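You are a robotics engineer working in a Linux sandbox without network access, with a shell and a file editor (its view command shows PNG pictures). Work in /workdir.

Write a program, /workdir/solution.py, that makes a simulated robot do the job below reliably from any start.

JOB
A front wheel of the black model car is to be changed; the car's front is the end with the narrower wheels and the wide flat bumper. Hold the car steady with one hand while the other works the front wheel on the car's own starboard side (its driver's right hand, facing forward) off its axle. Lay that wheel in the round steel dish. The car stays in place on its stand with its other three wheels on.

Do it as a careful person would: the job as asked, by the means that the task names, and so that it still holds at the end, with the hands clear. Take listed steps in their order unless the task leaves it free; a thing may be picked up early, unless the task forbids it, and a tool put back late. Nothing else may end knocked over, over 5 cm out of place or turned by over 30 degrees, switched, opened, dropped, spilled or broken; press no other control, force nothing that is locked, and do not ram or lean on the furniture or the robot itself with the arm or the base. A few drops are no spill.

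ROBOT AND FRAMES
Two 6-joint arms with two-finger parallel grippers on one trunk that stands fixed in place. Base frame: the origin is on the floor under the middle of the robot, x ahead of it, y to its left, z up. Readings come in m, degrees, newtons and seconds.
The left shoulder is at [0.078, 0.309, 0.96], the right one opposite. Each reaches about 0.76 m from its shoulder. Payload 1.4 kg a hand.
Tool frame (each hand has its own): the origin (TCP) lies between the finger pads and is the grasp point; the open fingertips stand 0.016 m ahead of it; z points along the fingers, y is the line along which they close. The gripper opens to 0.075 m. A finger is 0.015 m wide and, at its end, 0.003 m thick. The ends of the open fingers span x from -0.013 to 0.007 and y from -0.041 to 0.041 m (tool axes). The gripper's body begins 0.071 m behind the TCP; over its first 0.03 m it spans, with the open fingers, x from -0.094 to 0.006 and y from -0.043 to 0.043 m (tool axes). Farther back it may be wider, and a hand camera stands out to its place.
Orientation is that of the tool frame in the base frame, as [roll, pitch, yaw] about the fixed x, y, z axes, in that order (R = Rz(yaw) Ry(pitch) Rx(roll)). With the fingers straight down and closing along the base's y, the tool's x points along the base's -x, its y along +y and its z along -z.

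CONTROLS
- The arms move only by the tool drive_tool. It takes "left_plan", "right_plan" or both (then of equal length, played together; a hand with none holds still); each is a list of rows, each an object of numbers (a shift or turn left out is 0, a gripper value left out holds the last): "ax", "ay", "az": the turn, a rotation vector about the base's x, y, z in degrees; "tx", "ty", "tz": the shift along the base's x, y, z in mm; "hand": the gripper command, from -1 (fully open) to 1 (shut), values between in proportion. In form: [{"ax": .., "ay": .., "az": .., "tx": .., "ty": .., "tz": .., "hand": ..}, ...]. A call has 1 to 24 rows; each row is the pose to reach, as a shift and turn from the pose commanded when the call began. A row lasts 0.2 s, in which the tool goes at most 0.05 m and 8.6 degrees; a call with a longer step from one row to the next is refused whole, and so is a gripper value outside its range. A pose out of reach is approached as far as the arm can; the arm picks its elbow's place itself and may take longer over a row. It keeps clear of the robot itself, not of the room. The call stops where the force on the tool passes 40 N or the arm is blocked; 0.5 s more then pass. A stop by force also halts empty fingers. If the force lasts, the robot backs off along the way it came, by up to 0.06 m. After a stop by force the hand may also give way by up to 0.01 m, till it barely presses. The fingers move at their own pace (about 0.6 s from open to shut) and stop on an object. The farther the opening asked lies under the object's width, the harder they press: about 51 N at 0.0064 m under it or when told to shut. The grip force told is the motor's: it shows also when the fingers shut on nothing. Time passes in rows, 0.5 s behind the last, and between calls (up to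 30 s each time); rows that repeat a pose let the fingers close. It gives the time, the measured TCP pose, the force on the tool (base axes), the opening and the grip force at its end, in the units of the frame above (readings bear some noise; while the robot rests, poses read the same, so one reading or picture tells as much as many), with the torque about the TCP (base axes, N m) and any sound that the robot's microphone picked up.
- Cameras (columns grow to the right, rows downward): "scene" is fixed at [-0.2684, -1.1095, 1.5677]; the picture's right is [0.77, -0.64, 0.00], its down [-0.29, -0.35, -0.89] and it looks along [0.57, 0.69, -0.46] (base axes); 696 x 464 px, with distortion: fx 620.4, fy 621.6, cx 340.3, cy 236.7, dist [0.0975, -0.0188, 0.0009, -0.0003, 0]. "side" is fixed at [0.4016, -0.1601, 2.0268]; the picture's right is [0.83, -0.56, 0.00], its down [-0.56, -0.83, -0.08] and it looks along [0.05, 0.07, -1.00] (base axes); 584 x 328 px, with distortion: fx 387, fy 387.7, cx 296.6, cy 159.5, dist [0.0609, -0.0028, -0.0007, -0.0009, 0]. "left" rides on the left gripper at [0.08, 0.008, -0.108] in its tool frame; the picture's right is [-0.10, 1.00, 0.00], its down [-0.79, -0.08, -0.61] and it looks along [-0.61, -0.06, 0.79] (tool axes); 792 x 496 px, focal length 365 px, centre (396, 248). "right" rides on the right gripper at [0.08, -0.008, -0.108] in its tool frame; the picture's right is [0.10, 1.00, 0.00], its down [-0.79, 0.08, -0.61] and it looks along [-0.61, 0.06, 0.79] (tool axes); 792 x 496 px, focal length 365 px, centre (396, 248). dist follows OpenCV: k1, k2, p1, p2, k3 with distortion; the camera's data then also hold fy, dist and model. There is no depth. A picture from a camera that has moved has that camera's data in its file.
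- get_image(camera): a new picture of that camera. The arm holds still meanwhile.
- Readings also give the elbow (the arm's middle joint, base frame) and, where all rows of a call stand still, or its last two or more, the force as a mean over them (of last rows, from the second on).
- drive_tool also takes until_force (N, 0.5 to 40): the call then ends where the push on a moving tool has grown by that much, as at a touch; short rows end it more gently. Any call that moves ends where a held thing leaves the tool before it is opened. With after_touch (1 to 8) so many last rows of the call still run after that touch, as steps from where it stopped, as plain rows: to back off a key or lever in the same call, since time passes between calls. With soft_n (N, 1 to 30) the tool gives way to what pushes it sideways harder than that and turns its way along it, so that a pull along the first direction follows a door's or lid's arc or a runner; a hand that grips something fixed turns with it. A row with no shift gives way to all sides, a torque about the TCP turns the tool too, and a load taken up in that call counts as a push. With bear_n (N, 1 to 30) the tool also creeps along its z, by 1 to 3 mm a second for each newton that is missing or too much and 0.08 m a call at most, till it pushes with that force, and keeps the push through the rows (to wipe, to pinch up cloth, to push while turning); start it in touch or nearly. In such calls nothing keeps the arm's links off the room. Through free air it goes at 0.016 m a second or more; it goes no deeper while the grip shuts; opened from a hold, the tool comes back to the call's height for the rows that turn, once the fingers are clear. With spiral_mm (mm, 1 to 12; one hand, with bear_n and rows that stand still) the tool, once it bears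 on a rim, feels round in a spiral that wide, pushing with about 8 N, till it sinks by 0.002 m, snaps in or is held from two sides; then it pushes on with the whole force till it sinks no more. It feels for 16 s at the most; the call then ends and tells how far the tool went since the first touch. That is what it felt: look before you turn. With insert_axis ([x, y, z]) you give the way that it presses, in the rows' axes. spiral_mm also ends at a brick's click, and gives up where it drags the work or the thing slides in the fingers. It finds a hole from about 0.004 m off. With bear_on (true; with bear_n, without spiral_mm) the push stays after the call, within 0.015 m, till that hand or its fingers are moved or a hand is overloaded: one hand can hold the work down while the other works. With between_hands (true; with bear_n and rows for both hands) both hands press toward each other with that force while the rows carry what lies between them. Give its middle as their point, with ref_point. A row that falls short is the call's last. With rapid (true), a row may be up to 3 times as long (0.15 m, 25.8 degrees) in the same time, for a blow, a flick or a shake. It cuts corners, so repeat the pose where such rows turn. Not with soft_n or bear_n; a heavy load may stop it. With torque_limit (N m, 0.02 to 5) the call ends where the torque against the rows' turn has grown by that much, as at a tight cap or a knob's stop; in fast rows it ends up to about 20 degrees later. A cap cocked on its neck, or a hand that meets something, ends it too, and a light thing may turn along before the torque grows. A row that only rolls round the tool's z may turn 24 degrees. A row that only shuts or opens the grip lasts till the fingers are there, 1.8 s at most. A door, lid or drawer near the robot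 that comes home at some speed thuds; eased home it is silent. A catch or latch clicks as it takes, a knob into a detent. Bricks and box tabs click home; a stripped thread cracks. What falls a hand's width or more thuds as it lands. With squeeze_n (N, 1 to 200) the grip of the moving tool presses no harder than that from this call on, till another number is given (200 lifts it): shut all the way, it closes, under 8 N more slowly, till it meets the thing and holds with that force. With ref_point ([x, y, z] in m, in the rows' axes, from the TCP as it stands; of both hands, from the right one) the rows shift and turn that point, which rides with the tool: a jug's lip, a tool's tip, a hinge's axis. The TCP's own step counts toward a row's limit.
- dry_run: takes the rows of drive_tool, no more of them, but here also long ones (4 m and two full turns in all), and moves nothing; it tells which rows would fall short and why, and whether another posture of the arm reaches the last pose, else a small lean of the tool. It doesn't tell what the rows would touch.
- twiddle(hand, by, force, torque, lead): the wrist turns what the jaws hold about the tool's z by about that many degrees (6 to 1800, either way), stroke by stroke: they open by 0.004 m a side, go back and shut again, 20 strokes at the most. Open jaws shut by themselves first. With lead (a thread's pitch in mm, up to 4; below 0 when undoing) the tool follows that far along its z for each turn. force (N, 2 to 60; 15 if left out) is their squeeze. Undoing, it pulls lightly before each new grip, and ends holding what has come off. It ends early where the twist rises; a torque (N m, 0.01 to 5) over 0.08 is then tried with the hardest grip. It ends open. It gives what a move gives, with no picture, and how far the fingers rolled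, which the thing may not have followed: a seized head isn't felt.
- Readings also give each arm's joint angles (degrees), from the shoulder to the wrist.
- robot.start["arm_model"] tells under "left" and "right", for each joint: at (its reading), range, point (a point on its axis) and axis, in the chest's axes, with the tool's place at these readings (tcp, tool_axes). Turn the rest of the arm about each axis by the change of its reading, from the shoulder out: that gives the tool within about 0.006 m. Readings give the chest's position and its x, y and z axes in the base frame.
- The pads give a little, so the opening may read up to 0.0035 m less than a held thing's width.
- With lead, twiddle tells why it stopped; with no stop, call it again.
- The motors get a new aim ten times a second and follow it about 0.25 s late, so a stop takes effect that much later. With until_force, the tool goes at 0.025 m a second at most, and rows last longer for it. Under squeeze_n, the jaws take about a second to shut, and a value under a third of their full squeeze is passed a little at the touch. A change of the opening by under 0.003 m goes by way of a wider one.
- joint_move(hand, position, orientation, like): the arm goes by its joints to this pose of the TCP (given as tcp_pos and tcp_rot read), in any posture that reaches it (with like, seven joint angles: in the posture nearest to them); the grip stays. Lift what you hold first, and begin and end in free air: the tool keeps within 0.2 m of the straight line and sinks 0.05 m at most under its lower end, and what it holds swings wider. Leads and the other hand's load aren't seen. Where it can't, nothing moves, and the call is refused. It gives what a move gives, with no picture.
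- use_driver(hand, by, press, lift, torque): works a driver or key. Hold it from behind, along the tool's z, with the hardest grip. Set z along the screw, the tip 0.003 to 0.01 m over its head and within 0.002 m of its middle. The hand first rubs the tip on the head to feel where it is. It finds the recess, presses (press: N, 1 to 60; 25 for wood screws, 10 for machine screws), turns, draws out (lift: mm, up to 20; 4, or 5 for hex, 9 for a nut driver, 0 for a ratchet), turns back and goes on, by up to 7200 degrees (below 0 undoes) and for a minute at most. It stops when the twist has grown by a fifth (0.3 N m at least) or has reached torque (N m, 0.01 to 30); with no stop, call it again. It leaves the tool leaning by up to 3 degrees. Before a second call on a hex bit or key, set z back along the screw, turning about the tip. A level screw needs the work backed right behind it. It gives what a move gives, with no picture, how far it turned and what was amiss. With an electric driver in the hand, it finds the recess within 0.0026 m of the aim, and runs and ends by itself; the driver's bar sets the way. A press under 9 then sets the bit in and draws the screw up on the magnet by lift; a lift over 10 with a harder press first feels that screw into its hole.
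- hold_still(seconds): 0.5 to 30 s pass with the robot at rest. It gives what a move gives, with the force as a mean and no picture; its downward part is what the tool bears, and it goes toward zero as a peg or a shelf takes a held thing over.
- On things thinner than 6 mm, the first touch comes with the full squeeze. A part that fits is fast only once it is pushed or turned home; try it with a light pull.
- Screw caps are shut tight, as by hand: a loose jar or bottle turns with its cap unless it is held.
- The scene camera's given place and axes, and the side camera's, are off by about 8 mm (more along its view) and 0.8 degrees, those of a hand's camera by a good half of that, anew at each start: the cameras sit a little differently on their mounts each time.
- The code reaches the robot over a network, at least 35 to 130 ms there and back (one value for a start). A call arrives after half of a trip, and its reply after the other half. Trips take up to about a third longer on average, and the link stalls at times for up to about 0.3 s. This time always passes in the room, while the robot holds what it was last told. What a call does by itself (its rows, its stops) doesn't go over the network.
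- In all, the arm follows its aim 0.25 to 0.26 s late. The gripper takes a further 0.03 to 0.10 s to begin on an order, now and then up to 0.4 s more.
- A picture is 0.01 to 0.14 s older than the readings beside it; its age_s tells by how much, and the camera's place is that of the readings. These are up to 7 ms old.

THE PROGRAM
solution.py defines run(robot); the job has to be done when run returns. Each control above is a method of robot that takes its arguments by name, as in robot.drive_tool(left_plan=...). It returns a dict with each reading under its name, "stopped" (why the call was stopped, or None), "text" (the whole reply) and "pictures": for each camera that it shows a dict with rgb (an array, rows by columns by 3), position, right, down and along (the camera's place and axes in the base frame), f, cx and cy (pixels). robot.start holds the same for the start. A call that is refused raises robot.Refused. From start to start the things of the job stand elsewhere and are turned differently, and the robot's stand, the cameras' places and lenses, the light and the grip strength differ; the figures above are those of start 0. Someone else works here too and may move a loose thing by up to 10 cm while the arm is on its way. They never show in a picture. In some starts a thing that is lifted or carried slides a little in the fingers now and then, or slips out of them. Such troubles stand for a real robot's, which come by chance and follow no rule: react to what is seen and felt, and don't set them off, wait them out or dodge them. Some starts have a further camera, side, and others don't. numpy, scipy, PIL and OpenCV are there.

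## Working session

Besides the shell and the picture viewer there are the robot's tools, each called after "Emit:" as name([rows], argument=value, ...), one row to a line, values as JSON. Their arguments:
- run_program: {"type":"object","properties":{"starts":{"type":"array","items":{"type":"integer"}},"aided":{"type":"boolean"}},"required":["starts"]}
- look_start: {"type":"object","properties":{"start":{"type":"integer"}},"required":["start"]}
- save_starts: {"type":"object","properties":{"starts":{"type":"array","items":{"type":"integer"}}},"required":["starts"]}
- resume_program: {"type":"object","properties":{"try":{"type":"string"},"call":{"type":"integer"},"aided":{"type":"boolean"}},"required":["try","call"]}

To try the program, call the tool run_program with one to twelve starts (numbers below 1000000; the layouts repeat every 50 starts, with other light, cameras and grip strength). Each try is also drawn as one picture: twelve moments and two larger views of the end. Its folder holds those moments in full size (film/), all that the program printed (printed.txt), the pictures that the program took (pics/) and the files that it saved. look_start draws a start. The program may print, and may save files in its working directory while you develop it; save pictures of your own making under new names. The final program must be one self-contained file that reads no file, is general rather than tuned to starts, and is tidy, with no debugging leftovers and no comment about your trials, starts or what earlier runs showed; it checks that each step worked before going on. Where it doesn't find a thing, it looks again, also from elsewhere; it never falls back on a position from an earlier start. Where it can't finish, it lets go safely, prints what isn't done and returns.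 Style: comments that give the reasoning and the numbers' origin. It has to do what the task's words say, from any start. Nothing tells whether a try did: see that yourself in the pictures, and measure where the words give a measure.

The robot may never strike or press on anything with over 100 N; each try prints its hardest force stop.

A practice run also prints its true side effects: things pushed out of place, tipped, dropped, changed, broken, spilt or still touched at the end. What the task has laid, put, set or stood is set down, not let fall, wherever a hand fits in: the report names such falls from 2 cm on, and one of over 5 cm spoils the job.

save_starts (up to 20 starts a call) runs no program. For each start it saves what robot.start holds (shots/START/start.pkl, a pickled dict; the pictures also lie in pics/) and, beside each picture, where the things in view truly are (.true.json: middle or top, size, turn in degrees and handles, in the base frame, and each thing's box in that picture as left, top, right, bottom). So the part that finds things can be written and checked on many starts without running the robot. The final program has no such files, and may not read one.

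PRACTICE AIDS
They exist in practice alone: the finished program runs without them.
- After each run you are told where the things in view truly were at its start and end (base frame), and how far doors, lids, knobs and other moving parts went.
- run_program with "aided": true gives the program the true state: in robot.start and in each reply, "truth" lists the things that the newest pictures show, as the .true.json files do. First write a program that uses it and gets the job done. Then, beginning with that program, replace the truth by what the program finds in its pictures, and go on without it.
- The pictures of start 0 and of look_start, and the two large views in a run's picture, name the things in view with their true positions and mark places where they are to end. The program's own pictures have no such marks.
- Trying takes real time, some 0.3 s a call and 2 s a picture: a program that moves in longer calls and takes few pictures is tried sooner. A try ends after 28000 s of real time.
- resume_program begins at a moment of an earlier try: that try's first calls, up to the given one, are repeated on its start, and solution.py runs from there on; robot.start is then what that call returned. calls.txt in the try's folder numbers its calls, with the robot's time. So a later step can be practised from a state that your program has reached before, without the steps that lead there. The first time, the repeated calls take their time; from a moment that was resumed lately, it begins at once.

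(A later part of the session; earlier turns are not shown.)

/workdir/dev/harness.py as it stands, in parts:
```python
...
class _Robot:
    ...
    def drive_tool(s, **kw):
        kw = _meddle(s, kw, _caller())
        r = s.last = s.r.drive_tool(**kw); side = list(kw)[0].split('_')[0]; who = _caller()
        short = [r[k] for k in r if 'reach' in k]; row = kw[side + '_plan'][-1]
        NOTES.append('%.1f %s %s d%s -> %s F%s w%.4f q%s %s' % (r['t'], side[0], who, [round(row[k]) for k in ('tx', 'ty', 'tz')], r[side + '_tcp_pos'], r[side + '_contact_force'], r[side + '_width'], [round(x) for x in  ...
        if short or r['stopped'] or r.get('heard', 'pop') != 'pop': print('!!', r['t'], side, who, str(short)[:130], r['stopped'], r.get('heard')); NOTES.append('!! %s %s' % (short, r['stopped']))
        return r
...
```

Emit:
run_program(starts=[449,402,444,440], aided=true)

```text
start 449: the program ran to its end; ended at 98 s after 71 calls; force stops 0; side effects: none; picture: runs/059_start449/film.png
truly, at the start (base frame, m): model car middle [0.584, 0.119, 0.936], turned -90.0 degrees; right front axle middle [0.472, 0.003, 0.896], turned to -0.0 degrees (shut 0.0, open 360.0); steel parts dish middle [0.619, -0.423, 0.871], turned -104.0 degrees; pack A connector middle [0.493, 0.134, 0.907], turned to -0.0 degrees (shut 0.0, open 40.0); right rear battery strap middle [0.493, 0.183, 0.896], turned -90.0 degrees; right battery plug middle [0.494, 0.11, 0.907], turned 4.0 degrees; battery pack middle [0.488, 0.148, 0.9], turned -86.0 degrees; red battery lead middle [0.494, 0.079, 0.908]; right front battery strap middle [0.499, 0.09, 0.895], turned -90.0 degrees; black battery lead middle [0.5, 0.079, 0.909]; rear wheel middle [0.462,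 0.294, 0.901], turned -86.0 degrees; pinion gear middle [0.523, 0.218, 0.91], turned to -0.0 degrees (shut 0.0, open 360.0); front wheel middle [0.478, 0.003, 0.896], turned -86.0 degrees; spur gear middle [0.518, 0.251, 0.906], turned to 0.0 degrees (shut 0.0, open 360.0); right steering knuckle middle [0.484, 0.003, 0.896], turned to 0.0 degrees (shut -14.0, open 14.0); pliers middle [0.496, -0.127, 0.857], turned -153.0 degrees
truly, at the end (base frame, m): model car middle [0.585, 0.119, 0.936], turned -90.0 degrees; right front axle middle [0.473, 0.002, 0.896], turned to 4.8 degrees (shut 0.0, open 360.0); steel parts dish middle [0.619, -0.423, 0.871], turned -104.0 degrees; pack A connector middle [0.493, 0.133, 0.907], turned to -0.0 degrees (shut 0.0, open 40.0); right battery plug middle [0.495, 0.109, 0.907], turned 4.0 degrees; right rear battery strap middle [0.493, 0.182, 0.896], turned -90.0 degrees; red battery lead middle [0.495, 0.078, 0.908]; black battery lead middle [0.501, 0.078, 0.909]; battery pack middle [0.488, 0.147, 0.9], turned -86.0 degrees; right front battery strap middle [0.499, 0.089, 0.895], turned -90.0 degrees; rear wheel middle [0.462, 0.293, 0.901], turned -86.0 degrees; pinion gear middle [0.524, 0.217, 0.91], turned to 27.7 degrees (shut 0.0, open 360.0); spur gear middle [0.518, 0.25, 0.906], turned to -9.6 degrees (shut 0.0, open 360.0); car power switch middle [0.54, 0.086, 0.915], slid to 0.0 (shut 0.0, open 0.004); right steering knuckle middle [0.484, 0.002, 0.896], turned to -0.2 degrees (shut -14.0, open 14.0); cooling fan middle [0.572, 0.135, 0.916], turned to -0.0 degrees (shut 0.0, open 360.0)
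truly, parts that move: right front axle turns from 0 (shut) to 360 (open) degrees: -0 at the start, -0 to 4.9 on the way, 4.8 at the end; pack A connector turns from 0 (shut) to 40 (open) degrees: -0 at the start, -0 to -0 on the way, -0 at the end; pinion gear turns from 0 (shut) to 360 (open) degrees: -0 at the start, -0 to 27.7 on the way, 27.7 at the end; spur gear turns from 0 (shut) to 360 (open) degrees: 0 at the start, -9.6 to 0 on the way, -9.6 at the end; right steering knuckle turns from -14 (shut) to 14 (open) degrees: 0 at the start, -0.2 to 0 on the way, -0.2 at the end; pliers handle turns from 0 (shut) to 32 (open) degrees: 0 at the start, 0 to 0 on the way, 0 at the end; cooling fan turns from 0 (shut) to 360 (open) degrees: 0 at the start, 0 to 0 on the way, -0 at the end; right body post turns from -90 (shut) to 90 (open) degrees: -0 at the start, -0 to -0 on the way, -0 at the end
4 rows 62.1 [2.6, 0.8, -1.7] 0.0689 [('right front axle', [0.473, 0.002, 0.896]), ('front wheel', [0.428, -0.004, 0.886])]
12 rows 65.4 [-4.3, -0.9, -1.1] 0.0689 [('right front axle', [0.473, 0.001, 0.896]), ('front wheel', [0.581, -0.142, 0.952])]
The starboard front wheel is off the car and lies in the dish.

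start 402: the program ran to its end; ended at 102 s after 74 calls; force stops 0; side effects: none; picture: runs/059_start402/film.png
truly, at the start (base frame, m): model car middle [0.534, 0.019, 0.936], turned -90.0 degrees; right front axle middle [0.422, -0.097, 0.896], turned to -0.0 degrees (shut 0.0, open 360.0); steel parts dish middle [0.513, -0.467, 0.871], turned -146.0 degrees; front wheel middle [0.428, -0.097, 0.896], turned -86.0 degrees; rear wheel middle [0.412, 0.194, 0.901], turned -86.0 degrees; pliers middle [0.446, -0.227, 0.857], turned -153.0 degrees; right rear battery strap middle [0.443, 0.083, 0.896], turned -90.0 degrees; body clip middle [0.481, -0.146, 0.914], turned -65.0 degrees; pack A connector middle [0.443, 0.034, 0.907], turned to -0.0 degrees (shut 0.0, open 40.0); right body post middle [0.485, -0.145, 0.909], turned to -0.0 degrees (shut -90.0, open 90.0); right battery plug middle [0.444, 0.01, 0.907], turned 3.0 degrees; battery pack middle [0.438, 0.048, 0.9], turned -87.0 degrees; pliers handle middle [0.439, -0.258, 0.858], turned to 0.0 degrees (shut 0.0, open 32.0); pinion gear middle [0.473, 0.118, 0.91], turned to -0.0 degrees (shut 0.0, open 360.0); spur gear middle [0.468, 0.151, 0.906], turned to 0.0 degrees (shut 0.0, open 360.0); red battery lead middle [0.444, -0.021, 0.908]
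truly, at the end (base frame, m): model car middle [0.535, 0.019, 0.936], turned -90.0 degrees; right front axle middle [0.423, -0.098, 0.896], turned to 4.8 degrees (shut 0.0, open 360.0); steel parts dish middle [0.513, -0.467, 0.871], turned -146.0 degrees; rear wheel middle [0.412, 0.193, 0.901], turned -86.0 degrees; spur gear middle [0.468, 0.15, 0.906], turned to -9.7 degrees (shut 0.0, open 360.0); right rear battery strap middle [0.443, 0.082, 0.896], turned -90.0 degrees; pinion gear middle [0.474, 0.117, 0.91], turned to 27.9 degrees (shut 0.0, open 360.0); pack A connector middle [0.443, 0.033, 0.907], turned to -0.0 degrees (shut 0.0, open 40.0); battery pack middle [0.439, 0.047, 0.9], turned -86.0 degrees; right battery plug middle [0.445, 0.009, 0.907], turned 4.0 degrees; front wheel middle [0.513, -0.466, 0.881], turned -172.0 degrees; red battery lead middle [0.445, -0.022, 0.908]; right front battery strap middle [0.449, -0.011, 0.895], turned -90.0 degrees; black battery lead middle [0.451, -0.022, 0.909]; pliers handle middle [0.439, -0.258, 0.858], turned to 0.0 degrees (shut 0.0, open 32.0); car power switch middle [0.49, -0.014, 0.915], slid to 0.0 (shut 0.0, open 0.004)
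truly, parts that move: right front axle turns from 0 (shut) to 360 (open) degrees: -0 at the start, -0 to 5 on the way, 4.8 at the end; pack A connector turns from 0 (shut) to 40 (open) degrees: -0 at the start, -0 to -0 on the way, -0 at the end; right body post turns from -90 (shut) to 90 (open) degrees: -0 at the start, -0 to -0 on the way, -0 at the end; pliers handle turns from 0 (shut) to 32 (open) degrees: 0 at the start, 0 to 0 on the way, 0 at the end; pinion gear turns from 0 (shut) to 360 (open) degrees: -0 at the start, -0 to 27.9 on the way, 27.9 at the end; spur gear turns from 0 (shut) to 360 (open) degrees: 0 at the start, -9.7 to 0 on the way, -9.7 at the end; cooling fan turns from 0 (shut) to 360 (open) degrees: 0 at the start, 0 to 0 on the way, 0 at the end; car power switch slides from 0 (shut) to 4 (open) mm: 0 at the start, 0 to 0 on the way, 0 at the end
4 rows 65.3 [3.1, 0.7, -3.4] 0.069 [('right front axle', [0.423, -0.098, 0.896]), ('front wheel', [0.384, -0.1, 0.901])]
13 rows 69.0 [-10.7, 0.3, -3.7] 0.0687 [('right front axle', [0.423, -0.098, 0.896]), ('front wheel', [0.516, -0.245, 0.942])]
The starboard front wheel is off the car and lies in the dish.

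start 444: the program ran to its end; ended at 99 s after 70 calls; force stops 0; side effects: none; picture: runs/059_start444/film.png
truly, at the start (base frame, m): model car middle [0.634, 0.069, 0.936], turned -90.0 degrees; right front axle middle [0.522, -0.048, 0.896], turned to -0.0 degrees (shut 0.0, open 360.0); steel parts dish middle [0.596, -0.429, 0.871], turned -91.0 degrees; rear wheel middle [0.512, 0.244, 0.901], turned -86.0 degrees; right rear battery strap middle [0.543, 0.133, 0.896], turned -90.0 degrees; pack A connector middle [0.543, 0.084, 0.907], turned to -0.0 degrees (shut 0.0, open 40.0); front wheel middle [0.528, -0.047, 0.896], turned -86.0 degrees; right steering knuckle middle [0.534, -0.047, 0.896], turned to 0.0 degrees (shut -14.0, open 14.0); right battery plug middle [0.544, 0.06, 0.907], turned 3.0 degrees; battery pack middle [0.538, 0.098, 0.9], turned -87.0 degrees; pliers middle [0.546, -0.177, 0.857], turned -153.0 degrees; red battery lead middle [0.544, 0.029, 0.908]; right front battery strap middle [0.549, 0.04, 0.895], turned -90.0 degrees; pinion gear middle [0.573, 0.168, 0.91], turned to -0.0 degrees (shut 0.0, open 360.0); spur gear middle [0.568, 0.201, 0.906], turned to 0.0 degrees (shut 0.0, open 360.0); body clip middle [0.581, -0.096, 0.914], turned -65.0 degrees
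truly, at the end (base frame, m): model car middle [0.635, 0.069, 0.936], turned -90.0 degrees; right front axle middle [0.523, -0.048, 0.896], turned to 20.1 degrees (shut 0.0, open 360.0); steel parts dish middle [0.596, -0.429, 0.871], turned -91.0 degrees; rear wheel middle [0.512, 0.243, 0.901], turned -86.0 degrees; right rear battery strap middle [0.543, 0.132, 0.896], turned -90.0 degrees; pack A connector middle [0.543, 0.084, 0.907], turned to -0.0 degrees (shut 0.0, open 40.0); right battery plug middle [0.545, 0.059, 0.907], turned 4.0 degrees; pinion gear middle [0.573, 0.168, 0.91], turned to 116.1 degrees (shut 0.0, open 360.0); spur gear middle [0.568, 0.201, 0.906], turned to -40.2 degrees (shut 0.0, open 360.0); battery pack middle [0.538, 0.098, 0.9], turned -86.0 degrees; red battery lead middle [0.544, 0.028, 0.907]; right front battery strap middle [0.549, 0.039, 0.895], turned -90.0 degrees; black battery lead middle [0.551, 0.028, 0.909]; car power switch middle [0.59, 0.036, 0.915], slid to 0.0 (shut 0.0, open 0.004); front wheel middle [0.596, -0.425, 0.881], turned -168.0 degrees; cooling fan middle [0.622, 0.085, 0.916], turned to 0.0 degrees (shut 0.0, open 360.0)
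truly, parts that move: right front axle turns from 0 (shut) to 360 (open) degrees: -0 at the start, -0 to 20.4 on the way, 20.1 at the end; pack A connector turns from 0 (shut) to 40 (open) degrees: -0 at the start, -0 to -0 on the way, -0 at the end; right steering knuckle turns from -14 (shut) to 14 (open) degrees: 0 at the start, -0.1 to 0.2 on the way, 0.2 at the end; pinion gear turns from 0 (shut) to 360 (open) degrees: -0 at the start, -0 to 116.1 on the way, 116.1 at the end; spur gear turns from 0 (shut) to 360 (open) degrees: 0 at the start, -40.2 to 0 on the way, -40.2 at the end; pliers handle turns from 0 (shut) to 32 (open) degrees: 0 at the start, 0 to 0 on the way, 0 at the end; right body post turns from -90 (shut) to 90 (open) degrees: -0 at the start, -0 to -0 on the way, -0 at the end; right rear axle turns from 0 (shut) to 360 (open) degrees: -0 at the start, -0 to -0 on the way, -0 at the end
4 rows 62.5 [2.5, 0.4, -1.3] 0.069 [('right front axle', [0.522, -0.048, 0.896]), ('front wheel', [0.478, -0.054, 0.887])]
10 rows 65.6 [-12.0, -0.9, -4.1] 0.0688 [('right front axle', [0.523, -0.048, 0.896]), ('front wheel', [0.624, -0.193, 0.95])]
The starboard front wheel is off the car and lies in the dish.

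start 440: the program ran to its end; ended at 91 s after 67 calls; force stops 0; side effects: none; picture: runs/059_start440/film.png
truly, at the start (base frame, m): model car middle [0.534, 0.069, 0.936], turned -90.0 degrees; steel parts dish middle [0.485, -0.407, 0.871], turned -101.0 degrees; pliers middle [0.446, -0.177, 0.857], turned -153.0 degrees; front wheel middle [0.428, -0.047, 0.896], turned -86.0 degrees; body clip middle [0.481, -0.096, 0.914], turned -65.0 degrees; pliers handle middle [0.439, -0.208, 0.858], turned to 0.0 degrees (shut 0.0, open 32.0); right body post middle [0.485, -0.095, 0.909], turned to -0.0 degrees (shut -90.0, open 90.0); red battery lead middle [0.444, 0.029, 0.908]; black battery lead middle [0.45, 0.029, 0.909]; right front battery strap middle [0.449, 0.04, 0.895], turned -90.0 degrees; right battery plug middle [0.444, 0.06, 0.907], turned 3.0 degrees; rear wheel middle [0.412, 0.244, 0.901], turned -86.0 degrees; car power switch middle [0.49, 0.037, 0.915], slid to 0.0 (shut 0.0, open 0.004); body clip middle [0.574, -0.087, 0.914], turned -144.0 degrees; pack A connector middle [0.443, 0.084, 0.907], turned to -0.0 degrees (shut 0.0, open 40.0); left body post middle [0.576, -0.091, 0.909], turned to -0.0 degrees (shut -90.0, open 90.0)
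truly, at the end (base frame, m): model car middle [0.535, 0.069, 0.936], turned -90.0 degrees; right front axle middle [0.423, -0.048, 0.896], turned to 2.0 degrees (shut 0.0, open 360.0); steel parts dish middle [0.485, -0.407, 0.871], turned -101.0 degrees; rear wheel middle [0.412, 0.243, 0.901], turned -86.0 degrees; right rear battery strap middle [0.443, 0.132, 0.896], turned -90.0 degrees; pack A connector middle [0.443, 0.084, 0.907], turned to -0.0 degrees (shut 0.0, open 40.0); pinion gear middle [0.474, 0.167, 0.91], turned to 11.4 degrees (shut 0.0, open 360.0); spur gear middle [0.468, 0.201, 0.906], turned to -3.9 degrees (shut 0.0, open 360.0); right battery plug middle [0.445, 0.059, 0.907], turned 4.0 degrees; battery pack middle [0.438, 0.097, 0.9], turned -86.0 degrees; red battery lead middle [0.445, 0.028, 0.908]; right front battery strap middle [0.449, 0.039, 0.895], turned -90.0 degrees; black battery lead middle [0.451, 0.028, 0.909]; front wheel middle [0.486, -0.404, 0.881], turned -171.0 degrees; car power switch middle [0.49, 0.036, 0.915], slid to 0.0 (shut 0.0, open 0.004); right steering knuckle middle [0.434, -0.048, 0.896], turned to -0.3 degrees (shut -14.0, open 14.0)
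truly, parts that move: pliers handle turns from 0 (shut) to 32 (open) degrees: 0 at the start, 0 to 0 on the way, 0 at the end; right body post turns from -90 (shut) to 90 (open) degrees: -0 at the start, -0 to -0 on the way, -0 at the end; car power switch slides from 0 (shut) to 4 (open) mm: 0 at the start, 0 to 0 on the way, 0 at the end; pack A connector turns from 0 (shut) to 40 (open) degrees: -0 at the start, -0 to -0 on the way, -0 at the end; left body post turns from -90 (shut) to 90 (open) degrees: -0 at the start, -0 to -0 on the way, -0 at the end; spur gear turns from 0 (shut) to 360 (open) degrees: 0 at the start, -3.9 to 0 on the way, -3.9 at the end; pinion gear turns from 0 (shut) to 360 (open) degrees: -0 at the start, -0 to 11.4 on the way, 11.4 at the end; cooling fan turns from 0 (shut) to 360 (open) degrees: 0 at the start, 0 to 0 on the way, 0 at the end
5 rows 57.3 [3.4, 0.8, -4.3] 0.069 [('right front axle', [0.423, -0.048, 0.896]), ('front wheel', [0.377, -0.05, 0.895])]
13 rows 60.8 [-13.4, -1.8, -4.8] 0.069 [('right front axle', [0.423, -0.048, 0.896]), ('front wheel', [0.515, -0.191, 0.956])]
The starboard front wheel is off the car and lies in the dish.
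```

```bash
cd /workdir && cat > dev/drop2.py <<'E'

def _meddle(s, kw, who):
    dish = [t for t in s.start['truth'] if 'dish' in t['name']][0]
    key = int(round(dish['centre'][0] * 1000))
    k = min({619: 3, 513: 4, 596: 5, 485: 2, 603: 4}.items(), key=lambda kv: abs(kv[0] - key))[1]
    rows = kw.get('right_plan', [])
    if 'take_over_bench' in who and rows[-1]['tx'] > 100 and not hasattr(s, 'dropped'):
        s.dropped = True
        print('open from row', k + 1, 'of', len(rows))
        s.r.drive_tool(right_plan=rows[:k] + [dict(r, hand=-1) for r in rows[k:k + 4]])
        return dict(right_plan=[dict(tx=0, ty=0, tz=0, hand=1)] * 4)
    return kw
ATTEMPTS = 4
E
cat dev/main.py dev/harness.py dev/drop2.py > solution.py
```

```text
(no output)
```

Emit:
run_program(starts=[440,449,402,403,444], aided=true)

```text
start 440: the program ran to its end; ended at 284 s after 126 calls; force stops 0; side effects: wheel front right on the floor; picture: runs/060_start440/film.png
truly, at the start (base frame, m): model car middle [0.534, 0.069, 0.936], turned -90.0 degrees; steel parts dish middle [0.485, -0.407, 0.871], turned -101.0 degrees; pliers middle [0.446, -0.177, 0.857], turned -153.0 degrees; front wheel middle [0.428, -0.047, 0.896], turned -86.0 degrees; body clip middle [0.481, -0.096, 0.914], turned -65.0 degrees; pliers handle middle [0.439, -0.208, 0.858], turned to 0.0 degrees (shut 0.0, open 32.0); right body post middle [0.485, -0.095, 0.909], turned to -0.0 degrees (shut -90.0, open 90.0); red battery lead middle [0.444, 0.029, 0.908]; black battery lead middle [0.45, 0.029, 0.909]; right front battery strap middle [0.449, 0.04, 0.895], turned -90.0 degrees; right battery plug middle [0.444, 0.06, 0.907], turned 3.0 degrees; rear wheel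 middle [0.412, 0.244, 0.901], turned -86.0 degrees; car power switch middle [0.49, 0.037, 0.915], slid to 0.0 (shut 0.0, open 0.004); body clip middle [0.574, -0.087, 0.914], turned -144.0 degrees; pack A connector middle [0.443, 0.084, 0.907], turned to -0.0 degrees (shut 0.0, open 40.0); left body post middle [0.576, -0.091, 0.909], turned to -0.0 degrees (shut -90.0, open 90.0)
truly, at the end (base frame, m): model car middle [0.535, 0.069, 0.936], turned -90.0 degrees; right front axle middle [0.423, -0.049, 0.896], turned to -4.2 degrees (shut 0.0, open 360.0); steel parts dish middle [0.485, -0.407, 0.871], turned -101.0 degrees; right rear axle middle [0.408, 0.242, 0.901], turned to -4.2 degrees (shut 0.0, open 360.0); rear wheel middle [0.412, 0.243, 0.901], turned -86.0 degrees; right rear battery strap middle [0.443, 0.132, 0.896], turned -90.0 degrees; pack A connector middle [0.443, 0.083, 0.907], turned to -0.0 degrees (shut 0.0, open 40.0); pinion gear middle [0.474, 0.167, 0.91], turned to -24.1 degrees (shut 0.0, open 360.0); spur gear middle [0.468, 0.2, 0.906], turned to 8.4 degrees (shut 0.0, open 360.0); right battery plug middle [0.445, 0.059, 0.907], turned 4.0 degrees; battery pack middle [0.438, 0.097, 0.9], turned -86.0 degrees; red battery lead middle [0.445, 0.028, 0.907]; right front battery strap middle [0.449, 0.039, 0.895], turned -90.0 degrees; black battery lead middle [0.451, 0.028, 0.909]; cooling fan middle [0.522, 0.085, 0.916], turned to -0.0 degrees (shut 0.0, open 360.0); right steering knuckle middle [0.435, -0.048, 0.896], turned to -0.1 degrees (shut -14.0, open 14.0)
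truly, parts that move: pliers handle turns from 0 (shut) to 32 (open) degrees: 0 at the start, 0 to 0 on the way, 0 at the end; right body post turns from -90 (shut) to 90 (open) degrees: -0 at the start, -0 to -0 on the way, -0 at the end; car power switch slides from 0 (shut) to 4 (open) mm: 0 at the start, 0 to 0 on the way, 0 at the end; pack A connector turns from 0 (shut) to 40 (open) degrees: -0 at the start, -0 to -0 on the way, -0 at the end; left body post turns from -90 (shut) to 90 (open) degrees: -0 at the start, -0 to -0 on the way, 0 at the end; spur gear turns from 0 (shut) to 360 (open) degrees: 0 at the start, 0 to 8.4 on the way, 8.4 at the end; pinion gear turns from 0 (shut) to 360 (open) degrees: -0 at the start, -24.1 to -0 on the way, -24.1 at the end; cooling fan turns from 0 (shut) to 360 (open) degrees: 0 at the start, 0 to 0 on the way, -0 at the end
open from row 3 of 13
Setback: the wheel slipped out of the jaws.
!! 115.2 right pick_up/travel [] stopped in row 19 (right hand): the arm was blocked (forearm on something outside); the commanded pose is now the measured one None
Setback: the right arm was stopped: stopped in row 19 (right hand): the arm was blocked (forearm on something outside); the commanded pose is now the measured one.
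Setback: the wheel is not to be seen.
Setback: the wheel is not to be seen.
Not done: the wheel is off the car, but not in the dish.

start 449: the program ran to its end; ended at 391 s after 157 calls; force stops 0; side effects: wheel front right on the floor; picture: runs/060_start449/film.png
truly, at the start (base frame, m): model car middle [0.584, 0.119, 0.936], turned -90.0 degrees; right front axle middle [0.472, 0.003, 0.896], turned to -0.0 degrees (shut 0.0, open 360.0); steel parts dish middle [0.619, -0.423, 0.871], turned -104.0 degrees; pack A connector middle [0.493, 0.134, 0.907], turned to -0.0 degrees (shut 0.0, open 40.0); right rear battery strap middle [0.493, 0.183, 0.896], turned -90.0 degrees; right battery plug middle [0.494, 0.11, 0.907], turned 4.0 degrees; battery pack middle [0.488, 0.148, 0.9], turned -86.0 degrees; red battery lead middle [0.494, 0.079, 0.908]; right front battery strap middle [0.499, 0.09, 0.895], turned -90.0 degrees; black battery lead middle [0.5, 0.079, 0.909]; rear wheel middle [0.462, 0.294, 0.901], turned -86.0 degrees; pinion gear middle [0.523, 0.218, 0.91], turned to -0.0 degrees (shut 0.0, open 360.0); front wheel middle [0.478, 0.003, 0.896], turned -86.0 degrees; spur gear middle [0.518, 0.251, 0.906], turned to 0.0 degrees (shut 0.0, open 360.0); right steering knuckle middle [0.484, 0.003, 0.896], turned to 0.0 degrees (shut -14.0, open 14.0); pliers middle [0.496, -0.127, 0.857], turned -153.0 degrees
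truly, at the end (base frame, m): model car middle [0.585, 0.119, 0.936], turned -90.0 degrees; right front axle middle [0.473, 0.002, 0.896], turned to 1.4 degrees (shut 0.0, open 360.0); steel parts dish middle [0.619, -0.423, 0.871], turned -104.0 degrees; pack A connector middle [0.493, 0.133, 0.907], turned to -0.0 degrees (shut 0.0, open 40.0); right battery plug middle [0.495, 0.109, 0.907], turned 4.0 degrees; right rear battery strap middle [0.493, 0.182, 0.896], turned -90.0 degrees; red battery lead middle [0.495, 0.078, 0.908]; black battery lead middle [0.501, 0.078, 0.909]; battery pack middle [0.488, 0.147, 0.9], turned -86.0 degrees; right front battery strap middle [0.499, 0.089, 0.895], turned -90.0 degrees; right rear axle middle [0.458, 0.293, 0.901], turned to 1.4 degrees (shut 0.0, open 360.0); rear wheel middle [0.462, 0.293, 0.901], turned -86.0 degrees; pinion gear middle [0.524, 0.217, 0.91], turned to 7.9 degrees (shut 0.0, open 360.0); spur gear middle [0.518, 0.25, 0.906], turned to -2.7 degrees (shut 0.0, open 360.0); right steering knuckle middle [0.484, 0.002, 0.896], turned to -0.6 degrees (shut -14.0, open 14.0); cooling fan middle [0.572, 0.135, 0.916], turned to -0.0 degrees (shut 0.0, open 360.0)
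truly, parts that move: right front axle turns from 0 (shut) to 360 (open) degrees: -0 at the start, -0 to 2.1 on the way, 1.4 at the end; pack A connector turns from 0 (shut) to 40 (open) degrees: -0 at the start, -0 to -0 on the way, -0 at the end; pinion gear turns from 0 (shut) to 360 (open) degrees: -0 at the start, -0 to 7.9 on the way, 7.9 at the end; spur gear turns from 0 (shut) to 360 (open) degrees: 0 at the start, -2.7 to 0 on the way, -2.7 at the end; right steering knuckle turns from -14 (shut) to 14 (open) degrees: 0 at the start, -0.6 to 0.1 on the way, -0.6 at the end; pliers handle turns from 0 (shut) to 32 (open) degrees: 0 at the start, 0 to 0 on the way, 0 at the end; cooling fan turns from 0 (shut) to 360 (open) degrees: 0 at the start, 0 to 0 on the way, -0 at the end; right body post turns from -90 (shut) to 90 (open) degrees: -0 at the start, -0 to -0 on the way, -0 at the end
open from row 4 of 12
!! 68.6 right take_over_bench/travel [] None thud, thud
Setback: the wheel slipped out of the jaws.
Setback: the wheel is not to be seen.
Setback: the wheel is not to be seen.
Setback: the wheel is not to be seen.
Not done: the wheel is off the car, but not in the dish.

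start 402: the program ran to its end; ended at 214 s after 128 calls; force stops 0; side effects: none; picture: runs/060_start402/film.png
truly, at the start (base frame, m): model car middle [0.534, 0.019, 0.936], turned -90.0 degrees; right front axle middle [0.422, -0.097, 0.896], turned to -0.0 degrees (shut 0.0, open 360.0); steel parts dish middle [0.513, -0.467, 0.871], turned -146.0 degrees; front wheel middle [0.428, -0.097, 0.896], turned -86.0 degrees; rear wheel middle [0.412, 0.194, 0.901], turned -86.0 degrees; pliers middle [0.446, -0.227, 0.857], turned -153.0 degrees; right rear battery strap middle [0.443, 0.083, 0.896], turned -90.0 degrees; body clip middle [0.481, -0.146, 0.914], turned -65.0 degrees; pack A connector middle [0.443, 0.034, 0.907], turned to -0.0 degrees (shut 0.0, open 40.0); right body post middle [0.485, -0.145, 0.909], turned to -0.0 degrees (shut -90.0, open 90.0); right battery plug middle [0.444, 0.01, 0.907], turned 3.0 degrees; battery pack middle [0.438, 0.048, 0.9], turned -87.0 degrees; pliers handle middle [0.439, -0.258, 0.858], turned to 0.0 degrees (shut 0.0, open 32.0); pinion gear middle [0.473, 0.118, 0.91], turned to -0.0 degrees (shut 0.0, open 360.0); spur gear middle [0.468, 0.151, 0.906], turned to 0.0 degrees (shut 0.0, open 360.0); red battery lead middle [0.444, -0.021, 0.908]
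truly, at the end (base frame, m): model car middle [0.535, 0.019, 0.936], turned -90.0 degrees; right front axle middle [0.423, -0.099, 0.896], turned to 1.3 degrees (shut 0.0, open 360.0); steel parts dish middle [0.513, -0.467, 0.871], turned -146.0 degrees; rear wheel middle [0.412, 0.193, 0.901], turned -86.0 degrees; spur gear middle [0.468, 0.15, 0.906], turned to -2.6 degrees (shut 0.0, open 360.0); right rear battery strap middle [0.443, 0.082, 0.896], turned -90.0 degrees; pinion gear middle [0.474, 0.117, 0.91], turned to 7.6 degrees (shut 0.0, open 360.0); pack A connector middle [0.443, 0.033, 0.907], turned to -0.0 degrees (shut 0.0, open 40.0); front wheel middle [0.485, -0.452, 0.899], turned -119.0 degrees; battery pack middle [0.439, 0.047, 0.9], turned -86.0 degrees; right battery plug middle [0.445, 0.009, 0.907], turned 4.0 degrees; red battery lead middle [0.445, -0.022, 0.908]; right front battery strap middle [0.45, -0.011, 0.895], turned -90.0 degrees; black battery lead middle [0.451, -0.022, 0.909]; car power switch middle [0.491, -0.014, 0.915], slid to 0.0 (shut 0.0, open 0.004); pliers handle middle [0.439, -0.258, 0.858], turned to 0.0 degrees (shut 0.0, open 32.0)
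truly, parts that move: right front axle turns from 0 (shut) to 360 (open) degrees: -0 at the start, -0 to 1.3 on the way, 1.3 at the end; pack A connector turns from 0 (shut) to 40 (open) degrees: -0 at the start, -0 to -0 on the way, -0 at the end; right body post turns from -90 (shut) to 90 (open) degrees: -0 at the start, -0 to -0 on the way, -0 at the end; pliers handle turns from 0 (shut) to 32 (open) degrees: 0 at the start, 0 to 0 on the way, 0 at the end; pinion gear turns from 0 (shut) to 360 (open) degrees: -0 at the start, -0 to 7.6 on the way, 7.6 at the end; spur gear turns from 0 (shut) to 360 (open) degrees: 0 at the start, -2.6 to 0 on the way, -2.6 at the end; cooling fan turns from 0 (shut) to 360 (open) degrees: 0 at the start, 0 to 0 on the way, 0 at the end; right steering knuckle turns from -14 (shut) to 14 (open) degrees: 0 at the start, -0.1 to 0 on the way, -0 at the end
open from row 5 of 13
Setback: the wheel slipped out of the jaws.
Setback: the wheel is not to be seen.
Setback: the wheel is not to be seen.
The starboard front wheel is off the car and lies in the dish.

start 403: the program ran to its end; ended at 292 s after 135 calls; force stops 0; side effects: wheel front right on the floor; picture: runs/060_start403/film.png
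truly, at the start (base frame, m): model car middle [0.584, 0.069, 0.936], turned -90.0 degrees; right front axle middle [0.472, -0.047, 0.896], turned to -0.0 degrees (shut 0.0, open 360.0); steel parts dish middle [0.603, -0.398, 0.871], turned -8.0 degrees; front wheel middle [0.478, -0.047, 0.896], turned -86.0 degrees; right steering knuckle middle [0.484, -0.047, 0.896], turned to 0.0 degrees (shut -14.0, open 14.0); pliers middle [0.496, -0.177, 0.857], turned -153.0 degrees; body clip middle [0.531, -0.096, 0.914], turned -65.0 degrees; red battery lead middle [0.494, 0.029, 0.908]; pliers handle middle [0.489, -0.208, 0.858], turned to 0.0 degrees (shut 0.0, open 32.0); right body post middle [0.535, -0.095, 0.909], turned to -0.0 degrees (shut -90.0, open 90.0); black battery lead middle [0.5, 0.029, 0.909]; right front battery strap middle [0.499, 0.04, 0.895], turned -90.0 degrees; right battery plug middle [0.494, 0.06, 0.907], turned 3.0 degrees; rear wheel middle [0.462, 0.244, 0.901], turned -86.0 degrees; pack A connector middle [0.493, 0.084, 0.907], turned to -0.0 degrees (shut 0.0, open 40.0); battery pack middle [0.488, 0.098, 0.9], turned -87.0 degrees
truly, at the end (base frame, m): model car middle [0.585, 0.069, 0.936], turned -90.0 degrees; right front axle middle [0.473, -0.049, 0.896], turned to 5.4 degrees (shut 0.0, open 360.0); steel parts dish middle [0.603, -0.398, 0.871], turned -8.0 degrees; right rear axle middle [0.458, 0.242, 0.901], turned to 5.4 degrees (shut 0.0, open 360.0); rear wheel middle [0.462, 0.243, 0.901], turned -86.0 degrees; right rear battery strap middle [0.493, 0.131, 0.896], turned -90.0 degrees; pack A connector middle [0.493, 0.083, 0.907], turned to -0.0 degrees (shut 0.0, open 40.0); pinion gear middle [0.524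, 0.167, 0.91], turned to 31.3 degrees (shut 0.0, open 360.0); right battery plug middle [0.495, 0.059, 0.907], turned 4.0 degrees; spur gear middle [0.518, 0.2, 0.906], turned to -10.8 degrees (shut 0.0, open 360.0); battery pack middle [0.488, 0.097, 0.9], turned -86.0 degrees; red battery lead middle [0.495, 0.028, 0.907]; right front battery strap middle [0.499, 0.039, 0.895], turned -90.0 degrees; black battery lead middle [0.501, 0.028, 0.909]; car power switch middle [0.54, 0.036, 0.915], slid to 0.0 (shut 0.0, open 0.004); cooling fan middle [0.572, 0.085, 0.916], turned to -0.0 degrees (shut 0.0, open 360.0)
truly, parts that move: right front axle turns from 0 (shut) to 360 (open) degrees: -0 at the start, -0 to 6.1 on the way, 5.4 at the end; right steering knuckle turns from -14 (shut) to 14 (open) degrees: 0 at the start, -0.2 to 0 on the way, -0.2 at the end; pliers handle turns from 0 (shut) to 32 (open) degrees: 0 at the start, 0 to 0 on the way, 0 at the end; right body post turns from -90 (shut) to 90 (open) degrees: -0 at the start, -0 to -0 on the way, -0 at the end; pack A connector turns from 0 (shut) to 40 (open) degrees: -0 at the start, -0 to -0 on the way, -0 at the end; spur gear turns from 0 (shut) to 360 (open) degrees: 0 at the start, -10.8 to 0 on the way, -10.8 at the end; pinion gear turns from 0 (shut) to 360 (open) degrees: -0 at the start, -0 to 31.3 on the way, 31.3 at the end; right rear axle turns from 0 (shut) to 360 (open) degrees: -0 at the start, -0 to 5.4 on the way, 5.4 at the end
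open from row 5 of 12
!! 63.1 right take_over_bench/travel [] None thud, thud
Setback: the wheel slipped out of the jaws.
Setback: the wheel is not to be seen.
Setback: the wheel is not to be seen.
Setback: the wheel is not to be seen.
Not done: the wheel is off the car, but not in the dish.

start 444: the program ran to its end; ended at 142 s after 98 calls; force stops 0; side effects: none; picture: runs/060_start444/film.png
truly, at the start (base frame, m): model car middle [0.634, 0.069, 0.936], turned -90.0 degrees; right front axle middle [0.522, -0.048, 0.896], turned to -0.0 degrees (shut 0.0, open 360.0); steel parts dish middle [0.596, -0.429, 0.871], turned -91.0 degrees; rear wheel middle [0.512, 0.244, 0.901], turned -86.0 degrees; right rear battery strap middle [0.543, 0.133, 0.896], turned -90.0 degrees; pack A connector middle [0.543, 0.084, 0.907], turned to -0.0 degrees (shut 0.0, open 40.0); front wheel middle [0.528, -0.047, 0.896], turned -86.0 degrees; right steering knuckle middle [0.534, -0.047, 0.896], turned to 0.0 degrees (shut -14.0, open 14.0); right battery plug middle [0.544, 0.06, 0.907], turned 3.0 degrees; battery pack middle [0.538, 0.098, 0.9], turned -87.0 degrees; pliers middle [0.546, -0.177, 0.857], turned -153.0 degrees; red battery lead middle [0.544, 0.029, 0.908]; right front battery strap middle [0.549, 0.04, 0.895], turned -90.0 degrees; pinion gear middle [0.573, 0.168, 0.91], turned to -0.0 degrees (shut 0.0, open 360.0); spur gear middle [0.568, 0.201, 0.906], turned to 0.0 degrees (shut 0.0, open 360.0); body clip middle [0.581, -0.096, 0.914], turned -65.0 degrees
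truly, at the end (base frame, m): model car middle [0.635, 0.069, 0.936], turned -90.0 degrees; right front axle middle [0.523, -0.048, 0.896], turned to 7.9 degrees (shut 0.0, open 360.0); steel parts dish middle [0.596, -0.429, 0.871], turned -91.0 degrees; rear wheel middle [0.512, 0.243, 0.901], turned -86.0 degrees; right rear battery strap middle [0.543, 0.132, 0.896], turned -90.0 degrees; pack A connector middle [0.543, 0.084, 0.907], turned to -0.0 degrees (shut 0.0, open 40.0); pinion gear middle [0.574, 0.168, 0.91], turned to 45.9 degrees (shut 0.0, open 360.0); right battery plug middle [0.545, 0.059, 0.907], turned 4.0 degrees; spur gear middle [0.568, 0.201, 0.906], turned to -15.9 degrees (shut 0.0, open 360.0); battery pack middle [0.538, 0.098, 0.9], turned -86.0 degrees; red battery lead middle [0.545, 0.028, 0.907]; right front battery strap middle [0.549, 0.039, 0.895], turned -90.0 degrees; black battery lead middle [0.551, 0.028, 0.909]; car power switch middle [0.59, 0.036, 0.915], slid to 0.0 (shut 0.0, open 0.004); front wheel middle [0.593, -0.43, 0.881], turned 114.0 degrees; cooling fan middle [0.622, 0.085, 0.916], turned to -0.0 degrees (shut 0.0, open 360.0)
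truly, parts that move: right front axle turns from 0 (shut) to 360 (open) degrees: -0 at the start, -0 to 8.4 on the way, 7.9 at the end; pack A connector turns from 0 (shut) to 40 (open) degrees: -0 at the start, -0 to -0 on the way, -0 at the end; right steering knuckle turns from -14 (shut) to 14 (open) degrees: 0 at the start, 0 to 0.2 on the way, 0.1 at the end; pinion gear turns from 0 (shut) to 360 (open) degrees: -0 at the start, -0 to 45.9 on the way, 45.9 at the end; spur gear turns from 0 (shut) to 360 (open) degrees: 0 at the start, -15.9 to 0 on the way, -15.9 at the end; pliers handle turns from 0 (shut) to 32 (open) degrees: 0 at the start, 0 to 0 on the way, 0 at the end; right body post turns from -90 (shut) to 90 (open) degrees: -0 at the start, -0 to -0 on the way, -0 at the end; right rear axle turns from 0 (shut) to 360 (open) degrees: -0 at the start, -0 to -0 on the way, -0 at the end
open from row 6 of 10
Setback: the wheel slipped out of the jaws.
The starboard front wheel is off the car and lies in the dish.
```

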